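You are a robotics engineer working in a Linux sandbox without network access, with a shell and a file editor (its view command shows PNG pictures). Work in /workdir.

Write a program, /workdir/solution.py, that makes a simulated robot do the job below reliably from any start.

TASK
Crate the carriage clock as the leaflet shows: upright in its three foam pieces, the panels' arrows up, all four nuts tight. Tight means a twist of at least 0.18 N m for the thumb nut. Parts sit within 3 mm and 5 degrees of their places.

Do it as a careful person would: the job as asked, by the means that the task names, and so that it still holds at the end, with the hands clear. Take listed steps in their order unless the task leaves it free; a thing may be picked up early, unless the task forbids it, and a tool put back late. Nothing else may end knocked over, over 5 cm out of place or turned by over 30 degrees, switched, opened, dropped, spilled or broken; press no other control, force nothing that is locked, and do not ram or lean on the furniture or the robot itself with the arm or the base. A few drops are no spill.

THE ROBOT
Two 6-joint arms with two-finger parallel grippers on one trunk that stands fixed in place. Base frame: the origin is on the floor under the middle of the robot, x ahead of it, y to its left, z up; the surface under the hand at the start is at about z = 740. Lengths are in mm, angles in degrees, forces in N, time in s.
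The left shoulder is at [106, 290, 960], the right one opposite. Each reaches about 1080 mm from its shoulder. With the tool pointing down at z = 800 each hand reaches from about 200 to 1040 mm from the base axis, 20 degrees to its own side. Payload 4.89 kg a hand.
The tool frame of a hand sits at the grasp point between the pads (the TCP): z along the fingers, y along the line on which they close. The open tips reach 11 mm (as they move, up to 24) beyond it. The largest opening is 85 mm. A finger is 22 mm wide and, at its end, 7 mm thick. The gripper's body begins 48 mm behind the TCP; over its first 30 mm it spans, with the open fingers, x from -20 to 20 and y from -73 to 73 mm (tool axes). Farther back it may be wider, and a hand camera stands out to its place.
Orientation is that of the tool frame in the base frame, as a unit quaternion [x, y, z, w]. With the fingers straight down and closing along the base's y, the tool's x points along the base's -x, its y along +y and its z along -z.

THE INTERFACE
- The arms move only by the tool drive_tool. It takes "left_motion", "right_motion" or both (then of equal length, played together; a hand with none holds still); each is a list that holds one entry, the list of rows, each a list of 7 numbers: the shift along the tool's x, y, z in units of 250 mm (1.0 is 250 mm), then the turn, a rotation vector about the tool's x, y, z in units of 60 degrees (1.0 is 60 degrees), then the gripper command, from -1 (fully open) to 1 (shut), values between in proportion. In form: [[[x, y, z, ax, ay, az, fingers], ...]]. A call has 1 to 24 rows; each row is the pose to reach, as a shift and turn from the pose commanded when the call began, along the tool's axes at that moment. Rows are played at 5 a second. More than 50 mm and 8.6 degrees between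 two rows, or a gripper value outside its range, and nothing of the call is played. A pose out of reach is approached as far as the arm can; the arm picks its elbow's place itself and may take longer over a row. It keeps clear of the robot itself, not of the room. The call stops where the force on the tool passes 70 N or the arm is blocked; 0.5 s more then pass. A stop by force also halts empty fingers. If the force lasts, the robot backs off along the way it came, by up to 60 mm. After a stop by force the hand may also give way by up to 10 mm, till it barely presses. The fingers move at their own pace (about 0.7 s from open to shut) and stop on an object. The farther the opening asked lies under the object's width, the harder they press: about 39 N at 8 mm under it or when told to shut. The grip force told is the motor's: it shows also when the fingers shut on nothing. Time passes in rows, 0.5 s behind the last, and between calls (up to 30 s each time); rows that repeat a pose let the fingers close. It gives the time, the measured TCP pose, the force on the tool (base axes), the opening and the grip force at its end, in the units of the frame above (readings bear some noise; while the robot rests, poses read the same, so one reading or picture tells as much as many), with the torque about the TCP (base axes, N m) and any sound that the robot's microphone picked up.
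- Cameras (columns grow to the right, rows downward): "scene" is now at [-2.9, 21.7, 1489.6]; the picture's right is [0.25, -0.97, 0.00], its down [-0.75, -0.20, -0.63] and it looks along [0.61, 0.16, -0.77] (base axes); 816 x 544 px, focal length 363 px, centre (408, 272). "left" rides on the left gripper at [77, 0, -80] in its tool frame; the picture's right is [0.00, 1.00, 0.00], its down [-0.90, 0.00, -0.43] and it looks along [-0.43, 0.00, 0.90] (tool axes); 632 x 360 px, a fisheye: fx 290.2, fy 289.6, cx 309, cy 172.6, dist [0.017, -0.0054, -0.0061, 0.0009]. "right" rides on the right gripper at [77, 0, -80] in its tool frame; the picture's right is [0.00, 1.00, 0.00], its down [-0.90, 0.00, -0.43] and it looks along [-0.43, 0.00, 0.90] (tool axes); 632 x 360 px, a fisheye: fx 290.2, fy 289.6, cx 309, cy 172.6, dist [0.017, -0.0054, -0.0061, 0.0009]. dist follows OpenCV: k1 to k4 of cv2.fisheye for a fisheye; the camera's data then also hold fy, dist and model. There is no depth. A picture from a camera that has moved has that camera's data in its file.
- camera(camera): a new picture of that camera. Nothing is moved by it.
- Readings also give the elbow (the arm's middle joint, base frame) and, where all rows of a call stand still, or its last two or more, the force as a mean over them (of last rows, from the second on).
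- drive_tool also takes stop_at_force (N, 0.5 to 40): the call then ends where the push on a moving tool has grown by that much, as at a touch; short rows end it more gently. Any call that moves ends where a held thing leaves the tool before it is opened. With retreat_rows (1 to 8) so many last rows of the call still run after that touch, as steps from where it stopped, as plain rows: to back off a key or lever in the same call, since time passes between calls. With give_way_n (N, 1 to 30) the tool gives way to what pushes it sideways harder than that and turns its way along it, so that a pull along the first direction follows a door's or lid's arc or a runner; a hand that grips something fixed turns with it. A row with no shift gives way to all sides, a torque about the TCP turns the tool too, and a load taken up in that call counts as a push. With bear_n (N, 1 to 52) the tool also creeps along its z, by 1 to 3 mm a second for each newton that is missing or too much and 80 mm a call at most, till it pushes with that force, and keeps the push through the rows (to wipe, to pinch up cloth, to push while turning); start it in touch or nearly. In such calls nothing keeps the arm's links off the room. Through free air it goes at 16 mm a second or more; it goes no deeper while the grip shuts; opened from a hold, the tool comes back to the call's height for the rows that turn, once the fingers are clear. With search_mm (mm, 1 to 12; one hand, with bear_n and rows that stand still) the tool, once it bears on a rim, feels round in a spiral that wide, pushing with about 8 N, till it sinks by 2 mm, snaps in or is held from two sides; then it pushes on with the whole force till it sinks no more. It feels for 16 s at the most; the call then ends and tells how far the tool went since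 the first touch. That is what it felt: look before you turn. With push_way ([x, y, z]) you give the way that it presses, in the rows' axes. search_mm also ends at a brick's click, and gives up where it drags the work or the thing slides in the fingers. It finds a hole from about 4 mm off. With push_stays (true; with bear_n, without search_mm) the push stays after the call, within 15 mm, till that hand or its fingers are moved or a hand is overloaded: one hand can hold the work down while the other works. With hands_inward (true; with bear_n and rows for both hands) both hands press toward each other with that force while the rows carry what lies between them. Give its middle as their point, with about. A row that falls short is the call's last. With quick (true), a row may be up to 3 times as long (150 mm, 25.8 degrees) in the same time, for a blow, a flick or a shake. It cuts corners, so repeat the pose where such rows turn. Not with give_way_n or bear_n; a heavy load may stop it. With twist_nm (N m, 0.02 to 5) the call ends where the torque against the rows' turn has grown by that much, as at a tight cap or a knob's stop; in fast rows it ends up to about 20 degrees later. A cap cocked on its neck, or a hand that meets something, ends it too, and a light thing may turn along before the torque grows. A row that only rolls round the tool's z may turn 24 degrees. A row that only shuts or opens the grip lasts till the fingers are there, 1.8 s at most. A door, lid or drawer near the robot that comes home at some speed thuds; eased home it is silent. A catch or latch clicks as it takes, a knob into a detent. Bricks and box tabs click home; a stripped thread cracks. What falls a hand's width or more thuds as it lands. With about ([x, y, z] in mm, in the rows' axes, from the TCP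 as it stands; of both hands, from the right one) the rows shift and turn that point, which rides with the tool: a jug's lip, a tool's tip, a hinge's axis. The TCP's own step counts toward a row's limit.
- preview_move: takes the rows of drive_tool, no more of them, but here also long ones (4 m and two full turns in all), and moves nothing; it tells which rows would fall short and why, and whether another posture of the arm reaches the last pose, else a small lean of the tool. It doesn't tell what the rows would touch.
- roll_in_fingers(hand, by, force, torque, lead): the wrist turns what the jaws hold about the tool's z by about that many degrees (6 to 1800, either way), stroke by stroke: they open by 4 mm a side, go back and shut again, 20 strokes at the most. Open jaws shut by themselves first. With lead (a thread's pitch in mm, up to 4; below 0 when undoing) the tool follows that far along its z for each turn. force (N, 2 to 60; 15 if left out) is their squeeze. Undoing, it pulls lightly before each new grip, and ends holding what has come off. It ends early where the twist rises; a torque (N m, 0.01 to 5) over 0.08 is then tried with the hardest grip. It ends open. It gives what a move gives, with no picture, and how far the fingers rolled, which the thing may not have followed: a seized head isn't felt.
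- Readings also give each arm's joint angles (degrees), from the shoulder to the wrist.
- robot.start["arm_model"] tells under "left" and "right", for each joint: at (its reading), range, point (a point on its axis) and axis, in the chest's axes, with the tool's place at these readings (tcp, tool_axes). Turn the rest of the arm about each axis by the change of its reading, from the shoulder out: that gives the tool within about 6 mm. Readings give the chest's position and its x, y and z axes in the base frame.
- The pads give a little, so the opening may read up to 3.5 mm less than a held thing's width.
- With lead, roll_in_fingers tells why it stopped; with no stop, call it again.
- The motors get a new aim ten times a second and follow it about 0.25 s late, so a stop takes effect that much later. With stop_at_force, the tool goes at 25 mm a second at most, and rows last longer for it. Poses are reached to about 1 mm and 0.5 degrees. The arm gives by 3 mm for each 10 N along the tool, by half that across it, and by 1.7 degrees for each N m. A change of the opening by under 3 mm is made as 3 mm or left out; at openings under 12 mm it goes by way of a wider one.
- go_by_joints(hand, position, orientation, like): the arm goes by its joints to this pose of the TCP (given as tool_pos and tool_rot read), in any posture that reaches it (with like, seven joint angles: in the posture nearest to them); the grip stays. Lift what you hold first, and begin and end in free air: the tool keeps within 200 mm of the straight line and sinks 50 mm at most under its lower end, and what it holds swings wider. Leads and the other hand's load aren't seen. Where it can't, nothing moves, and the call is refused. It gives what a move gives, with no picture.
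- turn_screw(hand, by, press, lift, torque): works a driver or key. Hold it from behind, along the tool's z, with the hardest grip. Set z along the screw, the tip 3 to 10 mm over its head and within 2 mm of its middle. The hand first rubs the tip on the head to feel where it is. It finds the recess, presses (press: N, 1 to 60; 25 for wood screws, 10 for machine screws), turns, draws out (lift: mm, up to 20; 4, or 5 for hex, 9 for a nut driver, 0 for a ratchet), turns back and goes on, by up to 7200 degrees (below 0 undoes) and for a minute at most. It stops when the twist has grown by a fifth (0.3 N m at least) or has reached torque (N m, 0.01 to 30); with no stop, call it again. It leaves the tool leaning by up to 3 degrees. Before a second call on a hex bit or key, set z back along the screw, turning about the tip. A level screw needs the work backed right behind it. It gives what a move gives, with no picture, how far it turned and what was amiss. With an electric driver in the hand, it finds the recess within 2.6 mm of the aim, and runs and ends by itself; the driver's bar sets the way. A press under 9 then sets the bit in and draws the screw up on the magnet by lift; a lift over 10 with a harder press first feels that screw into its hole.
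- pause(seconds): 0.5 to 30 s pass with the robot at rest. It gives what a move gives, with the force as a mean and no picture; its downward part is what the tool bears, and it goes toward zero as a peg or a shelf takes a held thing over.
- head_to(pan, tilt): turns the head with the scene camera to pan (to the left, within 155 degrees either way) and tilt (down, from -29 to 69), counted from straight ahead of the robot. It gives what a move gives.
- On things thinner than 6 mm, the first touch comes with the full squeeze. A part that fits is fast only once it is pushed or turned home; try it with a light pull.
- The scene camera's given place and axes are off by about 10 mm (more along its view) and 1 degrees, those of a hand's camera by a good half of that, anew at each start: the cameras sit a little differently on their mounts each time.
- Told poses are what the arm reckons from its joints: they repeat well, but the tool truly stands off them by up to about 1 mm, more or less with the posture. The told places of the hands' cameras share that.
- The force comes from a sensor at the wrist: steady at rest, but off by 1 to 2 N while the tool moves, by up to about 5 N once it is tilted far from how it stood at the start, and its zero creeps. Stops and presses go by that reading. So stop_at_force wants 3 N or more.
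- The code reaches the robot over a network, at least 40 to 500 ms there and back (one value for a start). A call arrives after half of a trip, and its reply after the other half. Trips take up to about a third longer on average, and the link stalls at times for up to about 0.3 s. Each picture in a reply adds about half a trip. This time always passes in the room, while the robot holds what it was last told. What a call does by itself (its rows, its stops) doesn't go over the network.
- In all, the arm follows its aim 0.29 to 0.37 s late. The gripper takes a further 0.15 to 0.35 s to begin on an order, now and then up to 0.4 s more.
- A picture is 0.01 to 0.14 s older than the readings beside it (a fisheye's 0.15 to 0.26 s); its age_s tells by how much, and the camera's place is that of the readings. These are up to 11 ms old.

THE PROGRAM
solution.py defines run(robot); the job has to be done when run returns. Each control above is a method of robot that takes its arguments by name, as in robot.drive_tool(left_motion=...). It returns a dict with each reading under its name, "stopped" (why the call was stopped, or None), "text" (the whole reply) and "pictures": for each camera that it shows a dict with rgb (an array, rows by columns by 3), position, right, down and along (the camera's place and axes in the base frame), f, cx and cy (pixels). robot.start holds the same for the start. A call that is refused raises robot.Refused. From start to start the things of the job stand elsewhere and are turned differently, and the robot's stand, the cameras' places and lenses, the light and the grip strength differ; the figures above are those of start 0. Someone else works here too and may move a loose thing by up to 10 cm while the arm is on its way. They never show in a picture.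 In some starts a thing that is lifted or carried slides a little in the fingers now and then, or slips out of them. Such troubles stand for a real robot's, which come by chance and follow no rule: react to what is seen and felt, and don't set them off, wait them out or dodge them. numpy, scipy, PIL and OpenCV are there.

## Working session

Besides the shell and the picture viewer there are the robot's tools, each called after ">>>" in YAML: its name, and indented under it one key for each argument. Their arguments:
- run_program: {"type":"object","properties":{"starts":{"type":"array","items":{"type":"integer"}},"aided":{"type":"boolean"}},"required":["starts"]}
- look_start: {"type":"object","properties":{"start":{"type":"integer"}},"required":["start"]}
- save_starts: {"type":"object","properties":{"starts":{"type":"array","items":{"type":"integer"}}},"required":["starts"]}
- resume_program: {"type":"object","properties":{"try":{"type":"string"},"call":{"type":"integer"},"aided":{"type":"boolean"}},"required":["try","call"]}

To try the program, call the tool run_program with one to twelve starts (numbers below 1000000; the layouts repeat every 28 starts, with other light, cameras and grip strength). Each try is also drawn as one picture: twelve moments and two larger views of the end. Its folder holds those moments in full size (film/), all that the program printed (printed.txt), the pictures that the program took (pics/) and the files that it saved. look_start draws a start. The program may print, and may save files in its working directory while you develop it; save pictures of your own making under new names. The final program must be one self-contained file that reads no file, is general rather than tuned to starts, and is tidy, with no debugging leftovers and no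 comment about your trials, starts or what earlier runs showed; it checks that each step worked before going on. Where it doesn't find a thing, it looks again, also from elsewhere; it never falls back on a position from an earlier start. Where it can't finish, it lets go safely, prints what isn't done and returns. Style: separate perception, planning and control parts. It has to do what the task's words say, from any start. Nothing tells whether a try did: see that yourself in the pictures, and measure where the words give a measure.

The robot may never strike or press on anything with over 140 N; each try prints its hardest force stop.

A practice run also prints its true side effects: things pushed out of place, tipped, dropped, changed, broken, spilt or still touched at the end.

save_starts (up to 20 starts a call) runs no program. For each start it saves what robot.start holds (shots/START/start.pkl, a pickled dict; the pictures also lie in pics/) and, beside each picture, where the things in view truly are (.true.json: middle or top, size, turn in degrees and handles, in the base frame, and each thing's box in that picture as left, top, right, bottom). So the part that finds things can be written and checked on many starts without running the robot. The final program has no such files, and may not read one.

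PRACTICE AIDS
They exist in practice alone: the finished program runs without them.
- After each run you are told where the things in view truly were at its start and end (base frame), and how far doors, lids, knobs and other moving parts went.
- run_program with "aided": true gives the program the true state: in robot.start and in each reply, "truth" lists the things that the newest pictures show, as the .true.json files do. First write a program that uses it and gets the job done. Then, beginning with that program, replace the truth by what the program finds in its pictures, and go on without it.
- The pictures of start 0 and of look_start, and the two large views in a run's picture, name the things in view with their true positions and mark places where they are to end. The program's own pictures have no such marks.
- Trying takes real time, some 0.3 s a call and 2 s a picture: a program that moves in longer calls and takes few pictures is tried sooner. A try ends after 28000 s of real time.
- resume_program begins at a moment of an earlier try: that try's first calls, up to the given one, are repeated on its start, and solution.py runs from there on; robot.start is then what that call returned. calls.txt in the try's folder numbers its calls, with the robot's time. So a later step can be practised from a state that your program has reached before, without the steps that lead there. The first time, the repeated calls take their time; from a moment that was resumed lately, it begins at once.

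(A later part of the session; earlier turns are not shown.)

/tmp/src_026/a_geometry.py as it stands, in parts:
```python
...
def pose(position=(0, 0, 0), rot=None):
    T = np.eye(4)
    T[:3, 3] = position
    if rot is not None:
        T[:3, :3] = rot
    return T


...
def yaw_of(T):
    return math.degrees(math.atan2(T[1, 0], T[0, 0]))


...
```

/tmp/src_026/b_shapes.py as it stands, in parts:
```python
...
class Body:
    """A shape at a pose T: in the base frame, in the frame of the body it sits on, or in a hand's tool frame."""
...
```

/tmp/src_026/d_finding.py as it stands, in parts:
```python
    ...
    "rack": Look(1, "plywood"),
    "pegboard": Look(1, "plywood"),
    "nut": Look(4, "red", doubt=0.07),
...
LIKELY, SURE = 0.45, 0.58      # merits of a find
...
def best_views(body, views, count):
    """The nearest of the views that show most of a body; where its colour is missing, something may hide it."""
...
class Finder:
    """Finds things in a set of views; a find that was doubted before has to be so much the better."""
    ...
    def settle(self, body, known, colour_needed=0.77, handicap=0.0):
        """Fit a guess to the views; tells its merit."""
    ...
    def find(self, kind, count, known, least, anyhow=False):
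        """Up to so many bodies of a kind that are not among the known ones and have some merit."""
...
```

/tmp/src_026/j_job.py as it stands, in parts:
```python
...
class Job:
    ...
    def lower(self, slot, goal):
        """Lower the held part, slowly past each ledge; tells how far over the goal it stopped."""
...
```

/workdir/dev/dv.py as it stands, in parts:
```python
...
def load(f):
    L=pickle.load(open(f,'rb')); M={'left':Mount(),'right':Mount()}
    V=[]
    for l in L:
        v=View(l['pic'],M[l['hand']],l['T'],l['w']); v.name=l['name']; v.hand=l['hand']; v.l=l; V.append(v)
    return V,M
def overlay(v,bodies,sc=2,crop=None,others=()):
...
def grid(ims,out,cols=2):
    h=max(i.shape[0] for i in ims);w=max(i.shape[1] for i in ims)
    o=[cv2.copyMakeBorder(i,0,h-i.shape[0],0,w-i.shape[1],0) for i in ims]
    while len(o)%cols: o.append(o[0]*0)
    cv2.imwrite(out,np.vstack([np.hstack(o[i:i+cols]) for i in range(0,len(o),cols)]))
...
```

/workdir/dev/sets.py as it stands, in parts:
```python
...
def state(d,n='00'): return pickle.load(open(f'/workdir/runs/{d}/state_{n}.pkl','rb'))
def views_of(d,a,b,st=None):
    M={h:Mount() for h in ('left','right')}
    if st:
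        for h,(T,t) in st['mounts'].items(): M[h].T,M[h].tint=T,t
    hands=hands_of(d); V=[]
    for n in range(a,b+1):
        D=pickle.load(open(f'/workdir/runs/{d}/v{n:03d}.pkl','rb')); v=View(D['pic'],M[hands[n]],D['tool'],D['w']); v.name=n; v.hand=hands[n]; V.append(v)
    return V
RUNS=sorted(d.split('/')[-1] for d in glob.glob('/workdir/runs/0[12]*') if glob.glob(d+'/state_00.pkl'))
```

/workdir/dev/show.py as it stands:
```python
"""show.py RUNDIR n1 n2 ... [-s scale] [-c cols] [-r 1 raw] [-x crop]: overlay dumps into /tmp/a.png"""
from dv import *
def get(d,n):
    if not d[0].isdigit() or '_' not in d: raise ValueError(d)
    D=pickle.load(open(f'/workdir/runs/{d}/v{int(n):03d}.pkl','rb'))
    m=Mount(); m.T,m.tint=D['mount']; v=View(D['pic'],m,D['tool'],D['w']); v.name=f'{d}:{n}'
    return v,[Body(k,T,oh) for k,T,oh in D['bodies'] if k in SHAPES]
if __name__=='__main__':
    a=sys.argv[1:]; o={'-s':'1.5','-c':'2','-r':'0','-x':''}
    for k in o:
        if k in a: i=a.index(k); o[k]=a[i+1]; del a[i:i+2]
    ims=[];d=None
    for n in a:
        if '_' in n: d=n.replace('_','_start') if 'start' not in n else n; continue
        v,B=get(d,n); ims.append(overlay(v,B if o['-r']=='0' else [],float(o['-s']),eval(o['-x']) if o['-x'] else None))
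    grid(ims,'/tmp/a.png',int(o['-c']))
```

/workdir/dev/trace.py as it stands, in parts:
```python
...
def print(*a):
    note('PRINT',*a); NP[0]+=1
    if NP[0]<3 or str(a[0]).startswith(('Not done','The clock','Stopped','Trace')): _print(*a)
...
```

```bash
cd /workdir; dev/py dev/show.py 026_135 96 109 116 117 118 119 && echo ok
```

```text
ok
```

View /tmp/a.png

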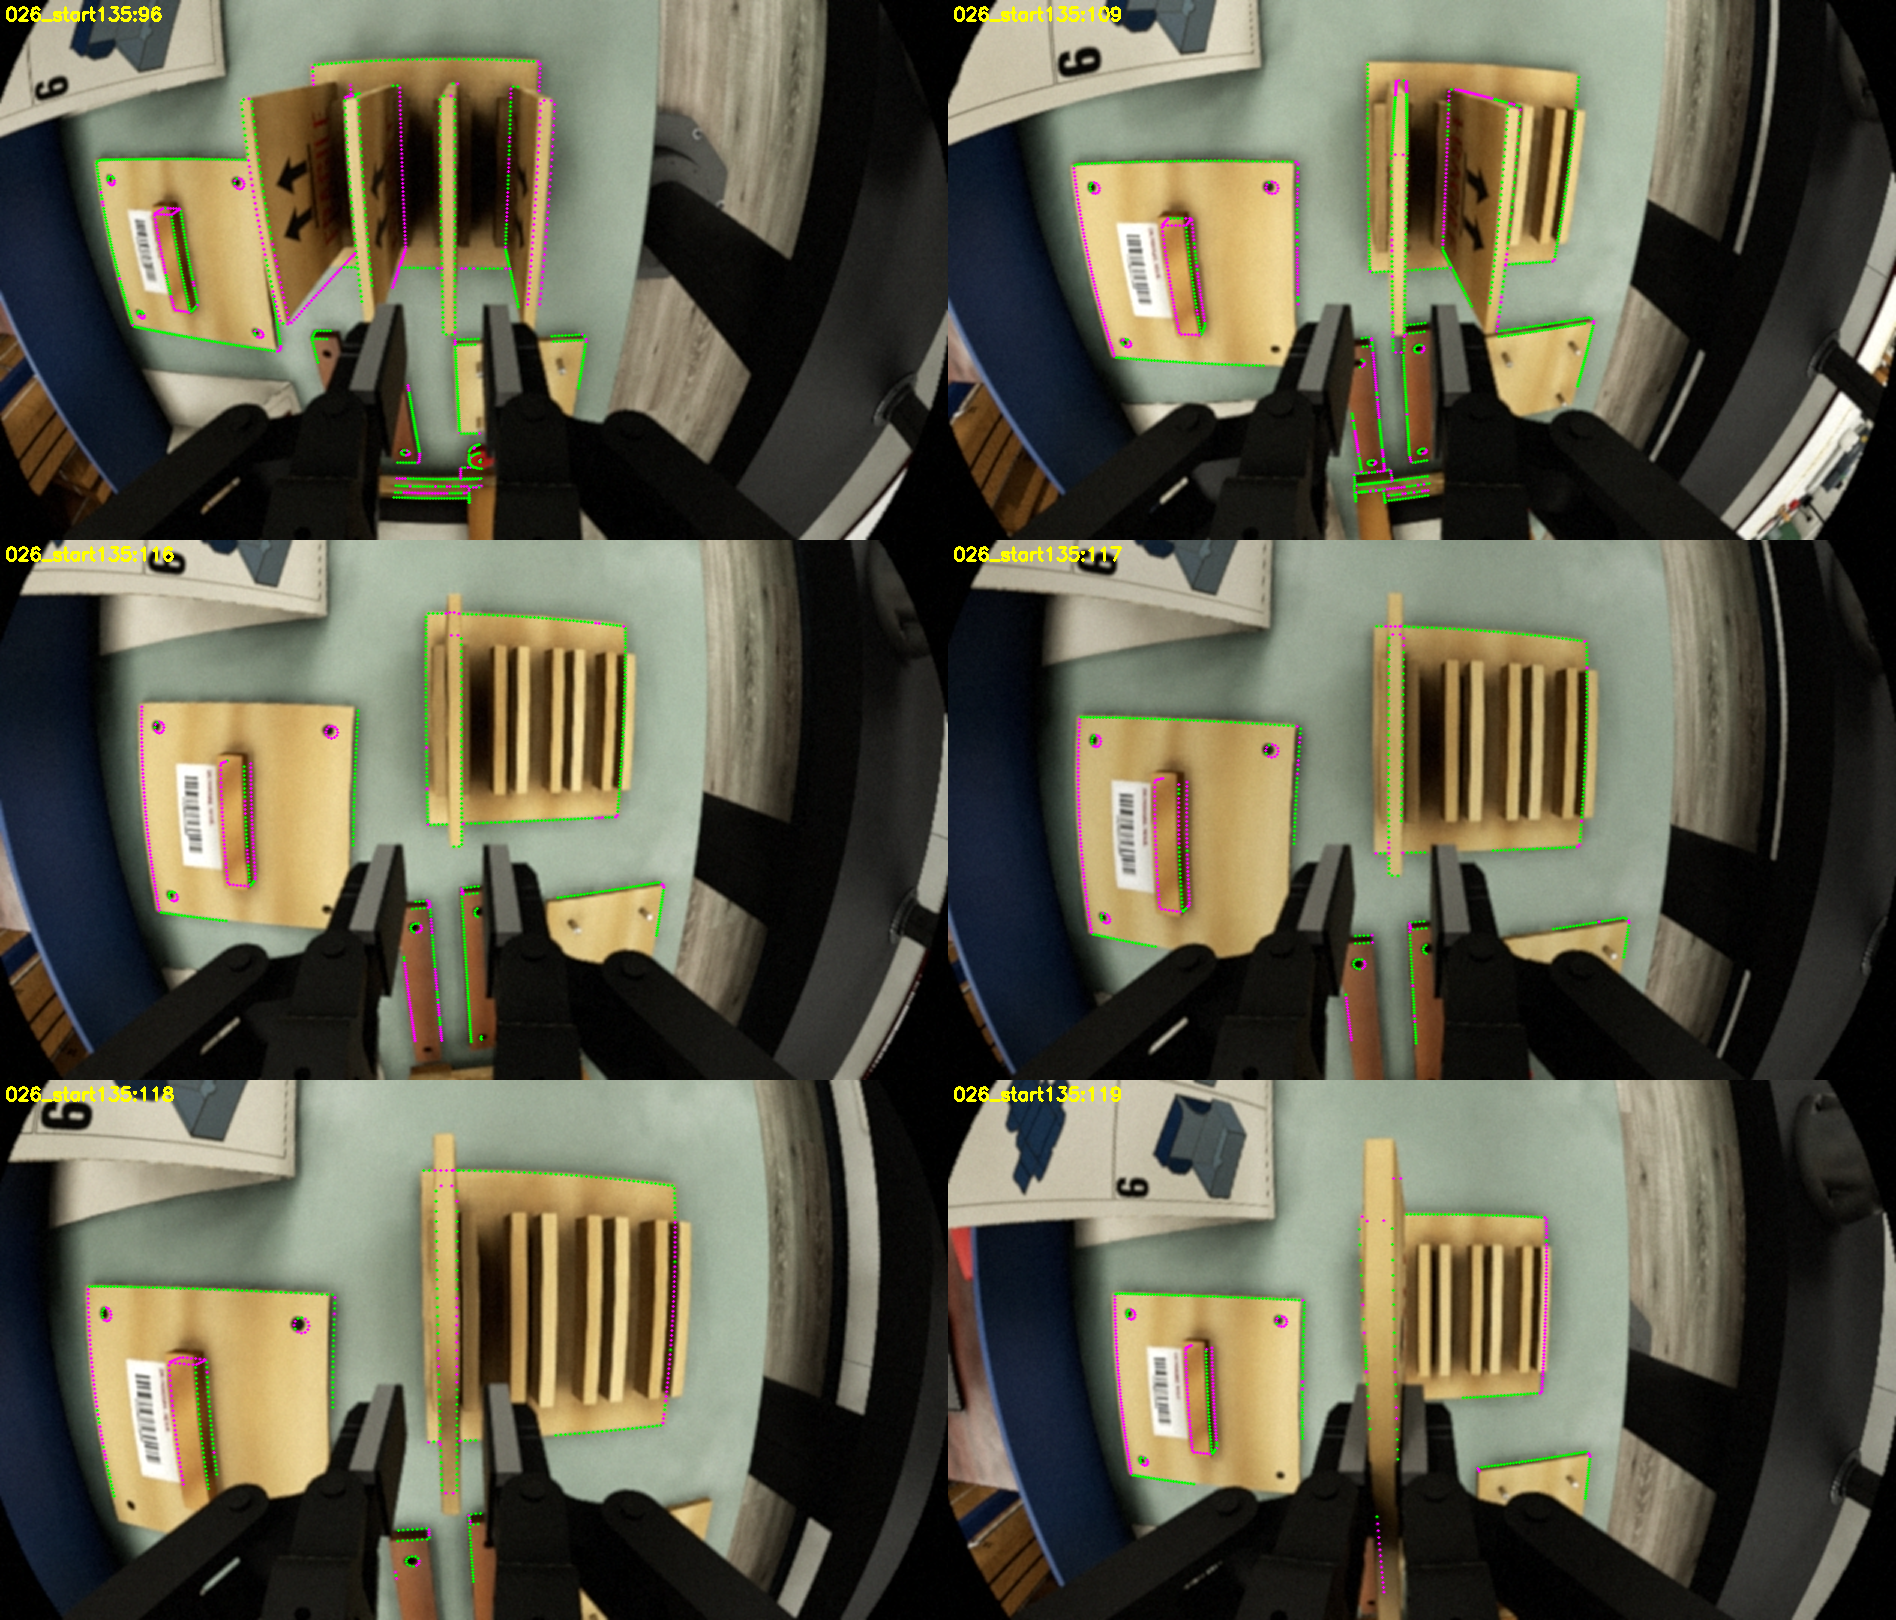

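```bash
cd /workdir; cat dev/sets.py; cat dev/tundo.py | head -40; ls runs/026_start135 | head -50 | tr '\n' ' '; cat dev/show.py; cat dev/mk
```

```text
"""survey sets from traced runs"""
from show import *
import d_finding, e_scene
from e_scene import *
e_scene.note=lambda *a:None
def hands_of(d): return {int(l.split()[1]):{'l':'left','r':'right'}[l.split()[2]] for l in open(f'/workdir/runs/{d}/log.txt') if l.startswith('  view')}
def state(d,n='00'): return pickle.load(open(f'/workdir/runs/{d}/state_{n}.pkl','rb'))
def views_of(d,a,b,st=None):
    M={h:Mount() for h in ('left','right')}
    if st:
        for h,(T,t) in st['mounts'].items(): M[h].T,M[h].tint=T,t
    hands=hands_of(d); V=[]
    for n in range(a,b+1):
        D=pickle.load(open(f'/workdir/runs/{d}/v{n:03d}.pkl','rb')); v=View(D['pic'],M[hands[n]],D['tool'],D['w']); v.name=n; v.hand=hands[n]; V.append(v)
    return V
RUNS=sorted(d.split('/')[-1] for d in glob.glob('/workdir/runs/0[12]*') if glob.glob(d+'/state_00.pkl'))
from sets import *
from h_planner import *
def scene_of(st):
    s=Scene(); s.bodies=[Body(k,T) for k,T,_ in st['bodies']]; s.clutter,s.bare=st['clutter'],st['bare']
    for b,(_,_,on) in zip(s.bodies,st['bodies']): b.sits_on=s.base if on else None
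    for b,sl in zip(s.packed(),leaflet()): b.slot=sl
    z=st['start']; return s,Planner(s,{h:Chain(z['arm_model'][h],pose(z['chest position'],np.transpose(z['chest axes']))) for h in ('left','right')})
if __name__=='__main__':
  for d in RUNS[int(sys.argv[1])::2]:
    s,P=scene_of(state(d,'03')); s.unpack(*s.packed()); out=[]; t0=time.time(); slot=leaflet()[0]
    for k in range(3):
        parts,inside=s.loose('cradle'),P.in_the_way(); others=[p for p in inside if p not in parts]
        if others: c,plan=P.by_way_of_bench(others,'left')
        else: plan=P.next_move(parts,slot,'left'); c=P.cost
        if not plan: out.append('NONE'); break
        out.append('%s c%.0f l%d o%d %s'%(plan.part.kind,c,plan.grasp.lean,plan.opening_in,'slot' if plan.slot else np.int_(plan.goal[:3,3])))
        if not plan.slot: plan.part.T=plan.goal
    print(d[-2:],'%.0fs'%(time.time()-t0),out,flush=True)
log.txt pics printed.txt solution.py state_00.pkl state_00_57.pkl state_01.pkl state_02.pkl state_03.pkl state_03_135.pkl state_04.pkl state_05.pkl state_05_192.pkl state_05_195.pkl state_06.pkl state_06_234.pkl state_07.pkl state_08.pkl state_09.pkl state_09_303.pkl state_10.pkl state_10_328.pkl state_10_414.pkl v001.pkl v002.pkl v003.pkl v004.pkl v005.pkl v006.pkl v007.pkl v008.pkl v009.pkl v010.pkl v011.pkl v012.pkl v013.pkl v014.pkl v015.pkl v016.pkl v017.pkl v018.pkl v019.pkl v020.pkl v021.pkl v022.pkl v023.pkl v024.pkl v025.pkl v026.pkl v027.pkl """show.py RUNDIR n1 n2 ... [-s scale] [-c cols] [-r 1 raw] [-x crop]: overlay dumps into /tmp/a.png"""
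from dv import *
def get(d,n):
    if not d[0].isdigit() or '_' not in d: raise ValueError(d)
    D=pickle.load(open(f'/workdir/runs/{d}/v{int(n):03d}.pkl','rb'))
    m=Mount(); m.T,m.tint=D['mount']; v=View(D['pic'],m,D['tool'],D['w']); v.name=f'{d}:{n}'
    return v,[Body(k,T,oh) for k,T,oh in D['bodies'] if k in SHAPES]
if __name__=='__main__':
    a=sys.argv[1:]; o={'-s':'1.5','-c':'2','-r':'0','-x':''}
    for k in o:
        if k in a: i=a.index(k); o[k]=a[i+1]; del a[i:i+2]
    ims=[];d=None
    for n in a:
        if '_' in n: d=n.replace('_','_start') if 'start' not in n else n; continue
        v,B=get(d,n); ims.append(overlay(v,B if o['-r']=='0' else [],float(o['-s']),eval(o['-x']) if o['-x'] else None))
    grid(ims,'/tmp/a.png',int(o['-c']))
#!/bin/bash
# mk [STOP] [RESUME state file] [extra.py]: traced dev build
cd /workdir; echo "STOP=${1:-99}; RESUME='${2}'" > /tmp/cfg.py; dev/py dev/build.py /tmp/cfg.py dev/trace.py $3
```

```bash
cd /workdir; grep -H "== plan panel" runs/0{19,21,22,25,26}_*/log.txt | awk '{for(i=1;i<=NF;i++) if($i=="tilt") print $(i+1)}' | sort -n | uniq -c; ls dev
```

```text
    121 0
     34 1
      9 2
      1 3
      4 4
      7 5
      1 6
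      1 10
      1 15
      1 18
build.py
collect.py
dv.py
ed.py
ex.py
exp1.py
exp2.py
head.py
lg
meas.py
mk
mont.py
near.py
posts.py
py
scenes
sets.py
show.py
tall.py
tappr.py
tclock.py
tfind.py
tgroove.py
tload.py
tmiss.py
touches.py
tplan.py
trace.py
trank.py
tscene.py
tundo.py
vfind.py
vs.py
x_drop.py
x_drops2.py
x_probe.py
x_spread.pygrep: runs/021_*/log.txt: No such file or directory
```

```bash
cd /workdir; ls runs | tr '\n' ' '; cat > /tmp/t1.py <<'E'
from sets import *
for d in RUNS:
    st=state(d,'00'); out=[]
    for k,T,on in st['bodies']:
        if k=='panel':
            out.append('z%.1f r%.1f p%.1f'%(T[2,3],np.degrees(np.arcsin(T[2,1])),np.degrees(np.arcsin(T[2,0]))))
    print(d,out)
E
dev/py /tmp/t1.py
```

```text
003_start0 004_start11 004_start12 005_start0 005_start1 005_start10 005_start11 005_start2 005_start3 005_start4 005_start5 005_start6 005_start7 005_start8 005_start9 010_start12 010_start13 010_start14 010_start15 010_start16 010_start17 010_start18 010_start19 010_start20 010_start21 010_start22 010_start23 011_start24 011_start25 011_start26 011_start27 011_start28 011_start29 011_start30 011_start31 011_start32 011_start34 011_start35 011_start36 019_start56 019_start57 019_start58 019_start59 019_start60 019_start61 019_start63 019_start64 019_start65 019_start66 019_start69 019_start70 020_start70 021_start67 021_start71 021_start72 021_start74 021_start75 021_start76 021_start77 021_start79 021_start81 021_start82 021_start83 021_start86 022_start74 022_start79 022_start82 022_start83 022_start86 023_start101 023_start106 023_start107 023_start108 023_start111 023_start96 024_start106 024_start70 025_start85 025_start87 025_start90 025_start91 025_start92 025_start94 026_start113 026_start115 026_start118 026_start119 026_start120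 026_start122 026_start124 026_start129 026_start134 026_start135 026_start136 026_start139 019_start56 ['z746.5 r-0.4 p-0.2', 'z746.4 r0.5 p0.2', 'z746.8 r-0.1 p-0.1', 'z746.5 r0.1 p-0.2']
019_start57 ['z746.6 r-0.3 p0.2', 'z746.8 r-0.9 p0.2', 'z745.8 r-0.6 p-0.3', 'z747.1 r0.2 p-0.1']
019_start58 ['z746.6 r0.2 p0.1', 'z746.5 r-0.0 p0.1', 'z746.1 r-0.2 p-0.0', 'z746.8 r0.1 p0.4']
019_start59 ['z746.1 r0.1 p0.3', 'z746.4 r0.3 p0.2', 'z746.3 r0.0 p-0.2', 'z746.0 r1.9 p0.2']
019_start60 ['z746.5 r-0.4 p0.1', 'z746.3 r-0.4 p0.1', 'z746.4 r-0.5 p0.1', 'z746.2 r-1.7 p-0.3']
019_start61 ['z747.3 r0.4 p0.1', 'z747.0 r-0.6 p-0.3', 'z747.1 r-0.0 p-0.0', 'z746.5 r0.3 p0.0']
019_start63 ['z746.4 r-0.3 p0.1', 'z746.3 r0.0 p-0.1', 'z745.4 r1.0 p0.2', 'z746.5 r0.3 p-0.1']
019_start64 ['z746.6 r-0.1 p-0.1', 'z746.4 r-0.3 p-0.0', 'z746.6 r-0.4 p0.1', 'z746.2 r-0.0 p0.2']
019_start65 ['z746.5 r-0.1 p0.0', 'z746.1 r0.4 p0.0', 'z746.6 r0.0 p0.0', 'z746.3 r-0.4 p0.3']
019_start66 ['z746.1 r-0.3 p-0.1', 'z746.3 r-0.2 p0.2', 'z745.9 r0.4 p0.1', 'z746.0 r-0.2 p-0.1']
019_start69 ['z746.2 r-0.3 p0.2', 'z746.8 r-0.2 p0.3', 'z747.4 r-0.0 p-0.0', 'z746.3 r-0.3 p-0.1']
019_start70 ['z746.1 r0.4 p-0.2', 'z746.5 r-0.2 p-0.1', 'z746.1 r-0.4 p0.0', 'z746.2 r-0.8 p0.4']
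022_start74 ['z746.6 r0.9 p0.0', 'z747.0 r0.1 p-0.2', 'z746.9 r0.3 p0.2', 'z747.3 r0.3 p-0.2']
022_start79 ['z746.9 r-0.1 p0.0', 'z746.6 r0.2 p-0.2', 'z746.8 r0.0 p0.1', 'z747.1 r-0.1 p0.2']
022_start82 ['z746.8 r-0.1 p-0.1', 'z746.7 r0.1 p0.1', 'z746.8 r0.1 p-0.1', 'z746.4 r-0.4 p-0.1']
022_start83 ['z746.1 r0.3 p0.0', 'z746.7 r-0.0 p0.1', 'z746.2 r0.0 p0.1', 'z746.4 r0.2 p0.0']
022_start86 ['z746.7 r-0.3 p-0.2', 'z746.7 r-0.2 p-0.0', 'z745.7 r-0.3 p-0.2', 'z746.7 r-0.1 p0.1']
023_start101 ['z746.1 r0.0 p0.1', 'z746.0 r0.1 p0.0', 'z745.9 r-0.3 p0.0', 'z746.4 r-0.4 p-0.1']
023_start106 ['z747.1 r-0.2 p-0.2', 'z747.3 r0.1 p0.1', 'z747.1 r0.3 p-0.0', 'z746.9 r0.2 p-0.1']
023_start107 ['z746.2 r-0.3 p0.1', 'z747.2 r0.7 p0.4', 'z747.1 r-0.3 p0.2', 'z747.8 r2.1 p-0.9']
023_start108 ['z746.9 r-0.2 p-0.1', 'z747.2 r-0.1 p-0.2', 'z747.2 r-0.1 p-0.3', 'z746.1 r-0.4 p-0.4']
023_start111 ['z747.3 r1.1 p-0.1', 'z746.9 r-0.4 p-0.1', 'z746.7 r0.2 p0.1', 'z747.7 r-0.1 p-0.1']
023_start96 ['z746.4 r0.1 p-0.0', 'z746.7 r0.0 p0.0', 'z746.8 r0.1 p-0.2', 'z746.6 r0.1 p-0.2']
026_start113 ['z747.1 r2.0 p-0.4', 'z746.8 r0.2 p-0.1', 'z746.0 r-0.4 p-0.3', 'z746.8 r0.4 p-0.1']
026_start115 ['z746.4 r-0.1 p0.0', 'z746.7 r-0.4 p-0.1', 'z746.7 r-0.0 p-0.0', 'z746.2 r-0.5 p-0.2']
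026_start118 ['z746.3 r-0.1 p-0.1', 'z747.0 r-0.2 p0.2', 'z746.6 r-0.1 p-0.0', 'z746.3 r0.2 p0.0']
026_start119 ['z746.5 r-0.0 p0.1', 'z746.5 r0.3 p-0.1', 'z745.9 r0.9 p0.3', 'z746.8 r-0.3 p0.0']
026_start120 ['z746.2 r0.1 p0.1', 'z746.5 r-0.2 p-0.2', 'z746.5 r0.4 p0.0', 'z746.4 r-0.1 p0.0']
026_start122 ['z747.2 r-0.1 p0.3', 'z747.6 r-0.1 p0.1', 'z746.6 r-0.0 p-0.0', 'z746.7 r0.4 p0.0']
026_start124 ['z746.2 r-0.3 p0.1', 'z746.6 r0.1 p0.1', 'z746.5 r0.3 p-0.2', 'z746.2 r0.0 p-0.1']
026_start129 ['z745.9 r-0.1 p-0.0', 'z745.9 r-0.1 p0.1', 'z745.8 r-0.2 p0.1', 'z746.5 r0.4 p0.2']
026_start134 ['z746.2 r-0.3 p-0.1', 'z746.8 r-0.1 p0.0', 'z746.4 r0.0 p-0.0', 'z746.5 r0.4 p-0.0']
026_start135 ['z746.3 r0.3 p0.0', 'z747.9 r1.0 p0.7', 'z747.4 r0.0 p-0.1', 'z747.4 r-1.1 p0.5']
026_start136 ['z745.8 r-0.2 p-0.1', 'z745.9 r-0.2 p-0.2', 'z745.8 r-0.7 p-0.5', 'z746.2 r-0.2 p-0.5']
026_start139 ['z746.0 r0.4 p0.2', 'z746.6 r0.1 p0.0', 'z746.4 r0.1 p0.1', 'z746.5 r-0.4 p-0.1']
```

```bash
cd /workdir; cat > /tmp/t1.py <<'E'
from sets import *
d='026_start135'
for n in ('00','00_57','01','03','03_135','07','09','09_303','10','10_328','10_414'):
    st=state(d,n); out=[]
    for k,T,on in st['bodies']:
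        if k=='panel' and not on:
            out.append('%s r%.1f p%.1f'%(np.round(T[:3,3],1),np.degrees(np.arcsin(T[2,1])),np.degrees(np.arcsin(T[2,0]))))
    print(n,out)
E
dev/py /tmp/t1.py;  W=170 dev/lg 026 135 | sed 's/ c\[[^]]*\]//' | sed -n 30,90p
```

```text
00 ['[ 434.8 -259.7  746.3] r0.3 p0.0', '[ 513.2 -261.1  747.9] r1.0 p0.7', '[ 474.8 -261.   747.4] r0.0 p-0.1', '[ 561.1 -269.9  747.4] r-1.1 p0.5']
00_57 ['[ 434.8 -259.7  746.3] r0.3 p0.0', '[ 513.2 -261.1  747.9] r1.0 p0.7', '[ 474.8 -261.   747.4] r0.0 p-0.1', '[ 561.1 -269.9  747.4] r-1.1 p0.5']
01 ['[ 434.8 -259.7  746.3] r0.3 p0.0', '[ 513.2 -261.1  747.9] r1.0 p0.7', '[ 474.8 -261.   747.4] r0.0 p-0.1', '[ 561.1 -269.9  747.4] r-1.1 p0.5']
03 ['[ 434.8 -259.7  746.3] r0.3 p0.0', '[ 513.2 -261.1  747.9] r1.0 p0.7', '[ 474.8 -261.   747.4] r0.0 p-0.1', '[ 561.1 -269.9  747.4] r-1.1 p0.5']
03_135 ['[ 434.8 -257.8  746.9] r-0.3 p0.1', '[ 513.2 -261.1  747.9] r1.0 p0.7', '[ 473.9 -259.5  746.7] r0.3 p0.1', '[ 545.  -265.5  747. ] r-9.9 p-0.6']
07 ['[ 434.8 -257.8  746.9] r-0.3 p0.1', '[ 513.2 -261.1  747.9] r1.0 p0.7', '[ 473.9 -259.5  746.7] r0.3 p0.1', '[ 545.  -265.5  747. ] r-9.9 p-0.6']
09 ['[ 513.2 -261.1  747.9] r1.0 p0.7', '[ 545.  -265.5  747. ] r-9.9 p-0.6']
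09_303 ['[ 513.2 -261.1  747.9] r1.0 p0.7', '[ 548.4 -269.9  752.9] r-8.5 p12.2']
10 ['[ 548.4 -269.9  752.9] r-8.5 p12.2']
10_328 ['[ 548.9 -282.8  730.9] r-6.1 p16.6']
10_414 []
== plan cradle left slot [551 363 757] tilt 0 lean 0 heading 6 open 15 15 cost 1.32
   #58 drive l  17 t 107.3 [551.6 363.9 883.3] F[0.3 0.0 0.3] w 14.7 0.1   e[0.4 0.2 -0.6] a0.2
   #59 drive l saf=5 1 t 108.4 [550.6 364.0 875.6] F[0.1 -0.7 -0.2] w 14.7 0.0   e[-0.6 0.3 0.9] a0.3
  view 34 l
  track cradle [0.82] [ 0.38  0.45 -0.94 -0.   -0.02 -0.03]
   #61 drive l saf=4.0 2 t 111.5 [551.0 364.3 821.3] F[0.0 0.2 0.1] w 14.7 0.1   e[-0.5 0.1 0.5] a0.4
  view 35 l
  track cradle [0.83] [-0.14 -0.12  0.19 -0.01 -0.01  0.04]
   #63 drive l saf=4.0 9 t 114.8 [551.7 364.7 778.9] F[0.8 0.3 -0.2] w 14.7 0.1   e[0.3 0.6 -0.0] a0.2
  short [-0.39  0.59  0.04  0.23  0.01 -0.07]
   #64 drive l  2 t 120.8 [551.7 364.7 778.9] F[0.8 0.0 0.3] w 42.0 0.1   e[0.0 0.0 0.0] a0.0
   #65 drive l saf=5.5 5 t 126.5 [552.1 363.6 904.5] F[0.4 0.2 0.2] w 42.0 0.0   e[0.4 -1.1 -0.2] a0.0
  view 36 l
  load cradle [0.76 0.74 0.73 0.69] [-0.03  0.06 -1.72  0.03 -0.24  0.05]
   #67 drive l  13 t 130.3 [523.6 144.7 970.1] F[-0.1 0.1 -0.1] w 42.0 0.0   e[-0.7 0.3 -1.2] a0.1
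  view 37 l
  load cradle [0.71 0.69 0.68 0.64] [-0.06 -0.01  0.02 -0.06  0.05 -0.01]
  crate [0.79] 353 [-0.19  0.39 -0.05  0.12 -0.01  0.02]
  off 1.54 [   1.27   -0.17 -145.43]
   #69 drive l saf=5 5 t 137.2 [525.2 144.9 825.0] F[0.3 -0.1 0.2] w 42.0 0.1   e[0.3 0.4 0.3] a0.3
  view 38 l
  load cradle [0.76 0.74 0.73 0.69] [ 0.04 -0.    0.01  0.01  0.    0.01]
  crate [0.76] 358 [-0.5  -0.32  0.12  0.12 -0.01 -0.  ]
  off 0.95 [-0.61  0.13 -0.16]
   #71 drive l saf=4.0 13 t 141.2 [524.2 145.0 803.8] F[0.3 -0.2 0.4] w 42.0 0.0 r13 (left hand): TOUCH  
  height -0.04
   #72 drive l  2 t 143.1 [524.2 145.0 804.1] F[0.7 -0.2 0.4] w 14.7 0.0   e[0.0 0.0 0.3] a0.0
   #73 drive l  11 t 146.0 [524.5 145.1 864.0] F[-0.1 -0.1 0.0] w 14.7 0.1   e[0.3 0.1 -0.1] a0.0
  view 39 l
  crate [0.76] 819 [ 0.26  0.12 -0.61  0.08 -0.05  0.01]
  track cradle [0.76] [ 0.02  0.06 -0.43 -0.02  0.04  0.  ]
  seated cradle 0.74 False [ 0.08 -0.33 -0.   -0.    0.   -0.14]
  track cradle [0.76] [ 0.02  0.06 -0.43 -0.02  0.04  0.  ]
  seated cradle 0.76 False [ 0.08 -0.33 -0.   -0.    0.   -0.14]
===== 1 clock call 74 t 146.0 real 455
== plan clock left slot [649 405 778] tilt 0 lean 0 heading -82 open 68 68 cost 4.05
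   #75 drive l  19 t 151.1 [524.4 405.1 946.5] F[0.5 -0.1 -0.1] w 67.5 0.1   e[-0.1 -0.3 0.9] a0.2
   #76 drive l  7 t 153.2 [649.3 405.3 894.6] F[-0.2 -0.6 0.1] w 67.5 0.0   e[0.0 -0.1 0.3] a0.2
  view 40 l
  track clock [0.67] [ 0.11  0.56 -1.74 -0.02  0.02  0.09]
   #78 drive l saf=4.0 2 t 156.4 [648.5 405.1 839.8] F[0.0 -0.6 0.8] w 67.5 0.1   e[-0.1 -0.3 0.2] a0.1
  view 41 l
  track clock [0.68] [-0.03  0.24  0.22 -0.01 -0.01 -1.37]
   #80 drive l saf=4.0 7 t 159.5 [648.3 406.2 797.7] F[0.1 0.3 0.5] w 67.5 0.1   e[-0.1 0.9 -0.1] a0.4
  short [ 0.87  0.    0.11 -0.17  0.3   0.07]
   #81 drive l  2 t 161.8 [648.4 406.2 798.0] F[-0.4 0.5 0.8] w 48.0 42.5   e[0.1 0.0 0.3] a0.0
   #82 drive l saf=7.0 5 t 167.6 [648.8 406.5 923.2] F[0.2 0.4 -3.3] w 48.0 42.5   e[0.4 0.3 -0.1] a0.0
  view 42 l
  load clock [0.66 0.59 0.48 0.49] [ 0.07  0.17  0.   -0.   -0.    0.  ]
   #84 drive l  7 t 170.1 [524.7 406.5 985.2] F[0.3 -0.4 -3.1] w 48.0 42.9   e[0.2 0.0 0.2] a0.4
   #85 drive l  14 t 173.6 [524.9 265.0 988.3] F[0.7 -0.1 -2.8] w 48.0 42.4   e[0.4 -0.3 -0.3] a0.3
   #86 drive l  13 t 177.1 [524.9 143.9 991.3] F[0.2 -0.6 -2.9] w 48.0 42.5   e[0.4 -0.2 -0.4] a0.2
  view 43 l
  load clock [0.63 0.5  0.47 0.4 ] [-0.11  0.02  0.   -0.   -0.    0.  ]
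  crate [0.79] 736 [-0.72 -0.3  -0.62  0.02  0.19 -0.12]
  off 1.08 [  -0.54    0.41 -122.66]
   #88 drive l saf=5 4 t 183.2 [524.0 144.9 869.2] F[-0.1 -0.5 -2.4] w 48.0 42.4   e[-0.4 0.6 0.6] a0.1
  view 44 l
  load clock [ 0.47  0.38  0.36  0.29 -0.05  0.28  0.27  0.27  0.3 ] [ 0.05 -0.04  0.    0.   -0.   -0.  ]
  crate [0.78] 700 [-0.11 -0.3  -0.18 -0.    0.17  0.07]
  off 0.42 [ 0.05 -0.39 -0.12]
```

```bash
cd /workdir; cat > /tmp/t2.py <<'E'
from sets import *
d='026_start135'
st=state(d,'00'); V=views_of(d,1,24,st)
B=[Body(k,T) for k,T,_ in st['bodies']]
for b in B:
    if b.kind in('rack',): print('rack',b.T[:3,3],yaw_of(b.T))
known=[b for b in B if b.kind not in('panel','rack','pegboard','nut')]
F=Finder(V); r=F.find('panel',4,known,SURE)
for w,b in F.tried: print(round(w,2),np.round(b.T[:3,3],1),'r%.1f p%.1f y%.1f'%(np.degrees(np.arcsin(b.T[2,1])),np.degrees(np.arcsin(b.T[2,0])),yaw_of(b.T)))
P=[b for b in B if b.kind=='panel']
t=Body('panel',P[1].T@pose((0,40*np.sign(P[1].T[0,1]),0)))
print(F.settle(t,known+P[:3]),t.T[:3,3],[v.name for v in best_views(t,V,6)])
print(F.settle(P[3],known+P[:3]),P[3].T[:3,3],[v.name for v in best_views(P[3],V,6)])
grid([overlay(v,P,1.5,None) for v in best_views(t,V,6)],'/tmp/a.png',2)
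E
dev/py /tmp/t2.py
```

```text
rack [ 494.54 -261.8   740.6 ] 88.2034642389305
0.7 [ 474.9 -260.9  746.7] r-0.0 p-0.0 y88.2
0.74 [ 514.9 -262.   746.6] r0.0 p0.2 y88.2
0.69 [ 434.6 -259.6  746.5] r0.3 p-0.0 y88.2
0.54 [ 561.9 -269.7  746.3] r0.8 p-0.3 y88.1
0.51 [ 562.  -271.6  747. ] r0.7 p-0.8 y87.9
0.0 [ 515.3 -262.1  746.7] r0.1 p-0.0 y-91.8
0.0 [ 514.9 -262.   746.6] r-0.0 p-0.2 y-91.8
0.59 [ 561.9 -270.2  746.5] r-0.8 p0.4 y-92.0
0.545708764057656 [ 561.6  -270.02  746.54] [12, 22, 6, 20, 4, 16]
0.5960852883376588 [ 561.38 -270.12  746.51] [12, 22, 14, 16, 6, 4]
```

View /tmp/a.png

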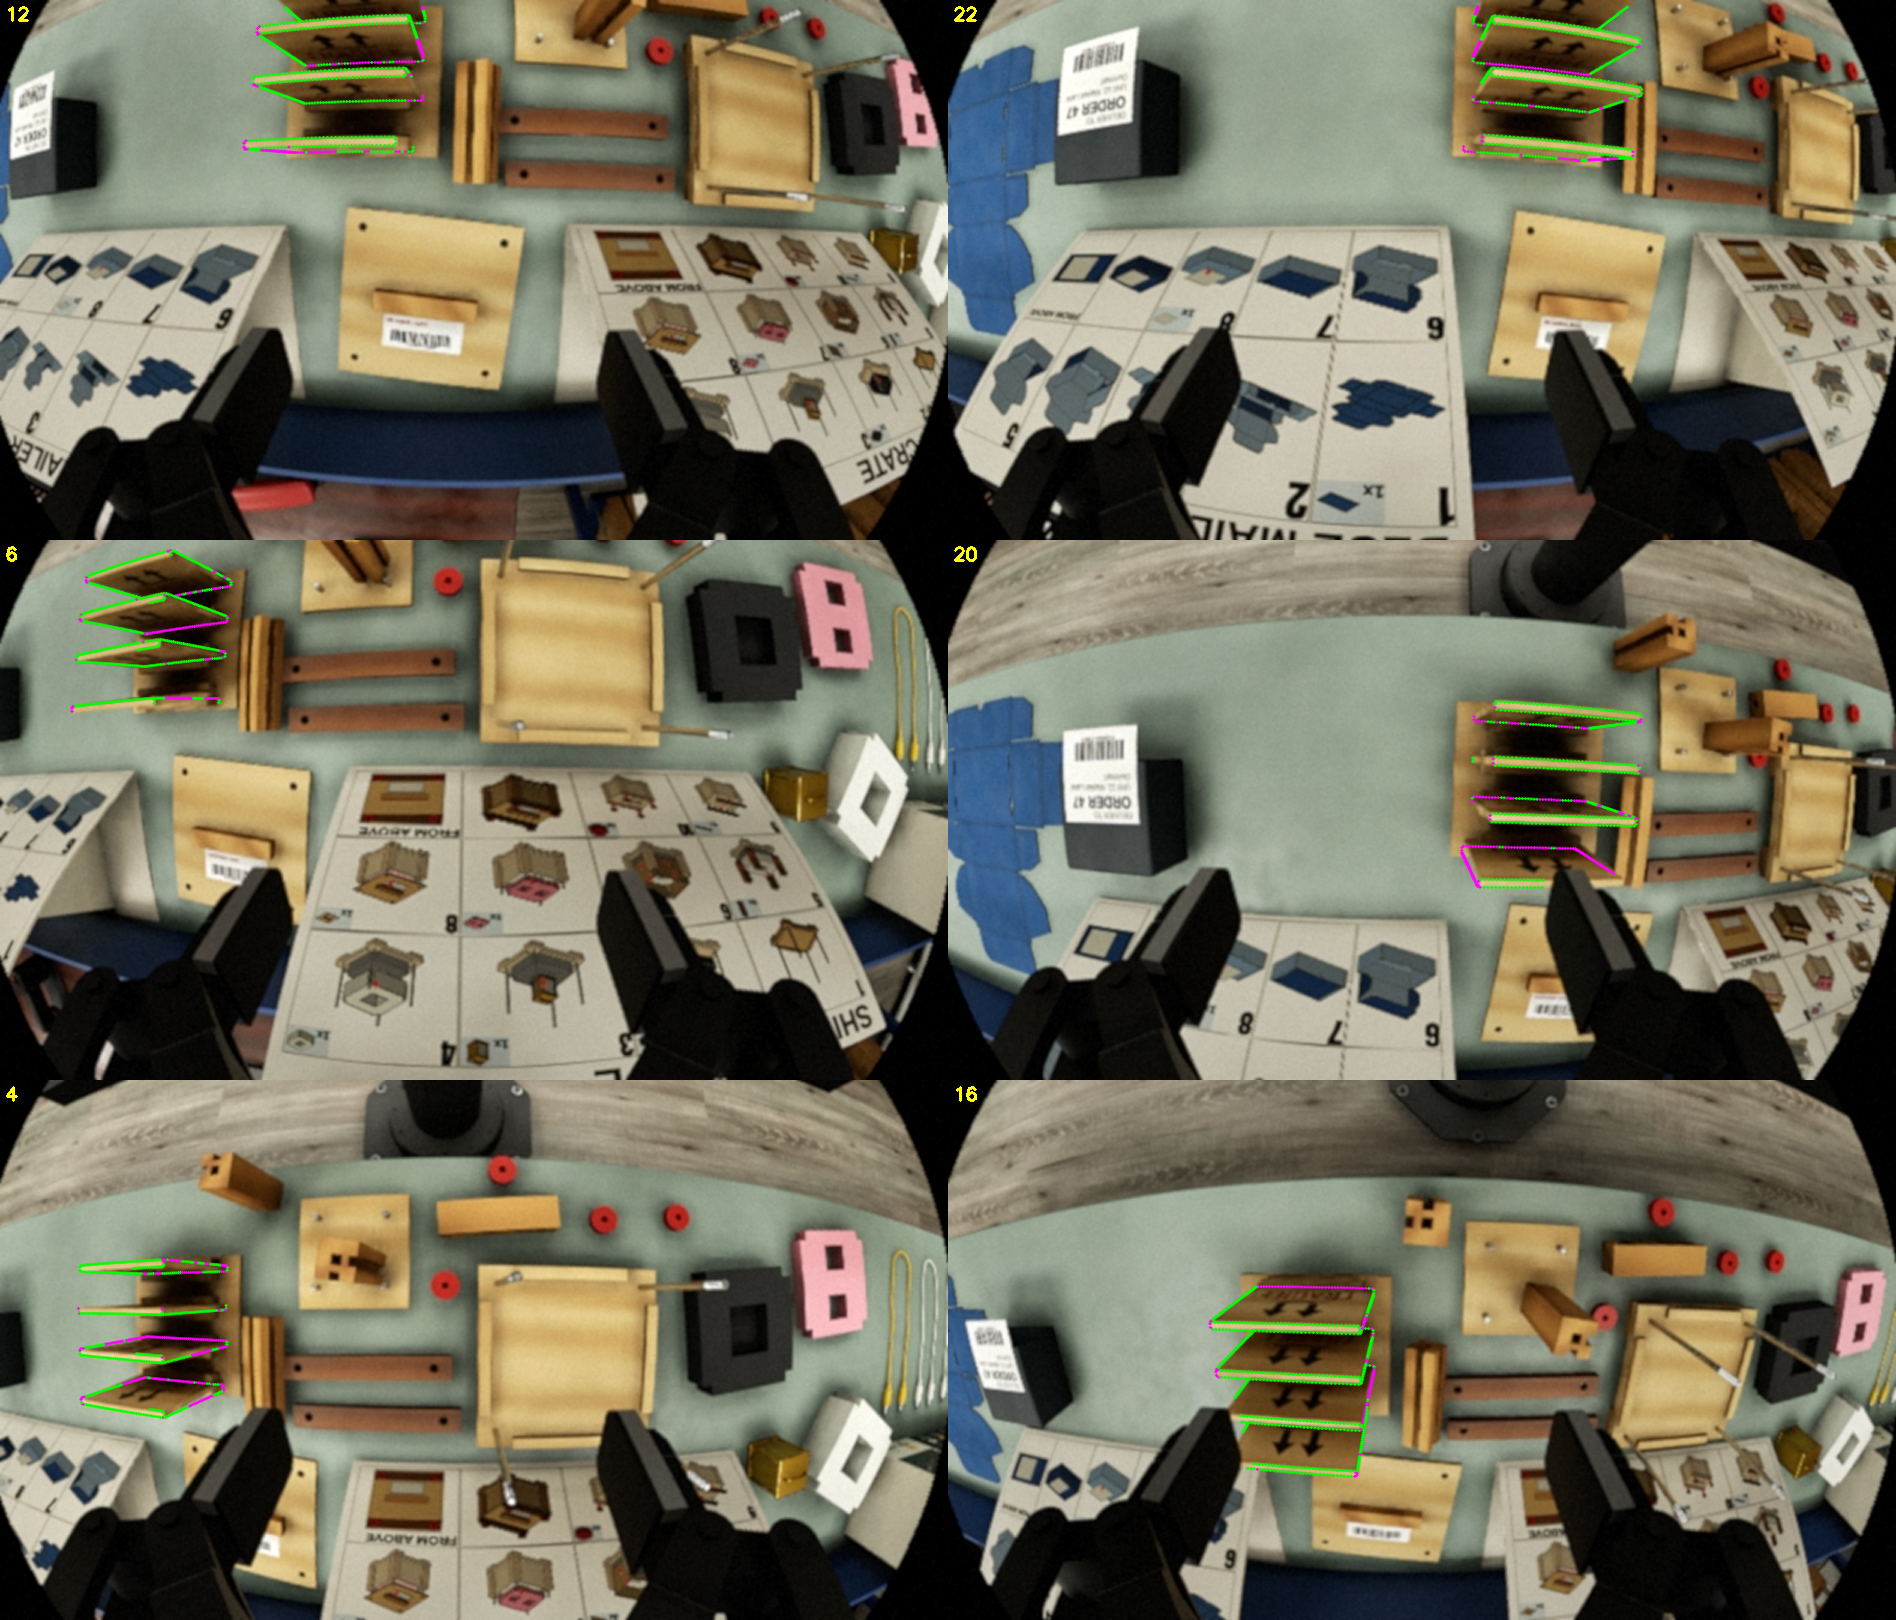

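```bash
cd /workdir; cat > /tmp/t3.py <<'E'
import json,glob
for s in (23,):
    for f in glob.glob(f'/workdir/shots/{s}/pics/*scene*.true.json'):
        J=json.load(open(f))
        L=J if isinstance(J,list) else J.get('things',J)
        for t in L:
            if 'panel' in str(t.get('name','')).lower() or 'rack' in str(t.get('name','')).lower(): print(t)
E
dev/py /tmp/t3.py; dev/py dev/show.py 026_135 20 22 12 16 -s 4 -r 1 -x "(310,40,490,250)" -c 2
```

```text
{'name': 'side panel', 'centre': [435.0, -258.0, 800.0], 'size': [116.0, 6.0, 109.0], 'yaw': -92.0, 'tilt': 0, 'foot_top_z': [746.0, 855.0], 'box': [516, 288, 586, 322]}
{'name': 'side panel', 'centre': [475.0, -260.0, 800.0], 'size': [116.0, 6.0, 109.0], 'yaw': -92.0, 'tilt': 0, 'foot_top_z': [746.0, 855.0], 'box': [516, 273, 583, 301]}
{'name': 'side panel', 'centre': [515.0, -261.0, 800.0], 'size': [116.0, 6.0, 109.0], 'yaw': -92.0, 'tilt': 0, 'foot_top_z': [746.0, 855.0], 'box': [515, 259, 580, 288]}
{'name': 'side panel', 'centre': [559.0, -267.0, 800.0], 'size': [116.0, 6.0, 109.0], 'yaw': -92.0, 'tilt': 5, 'foot_top_z': [746.0, 855.0], 'box': [516, 243, 579, 275]}
```

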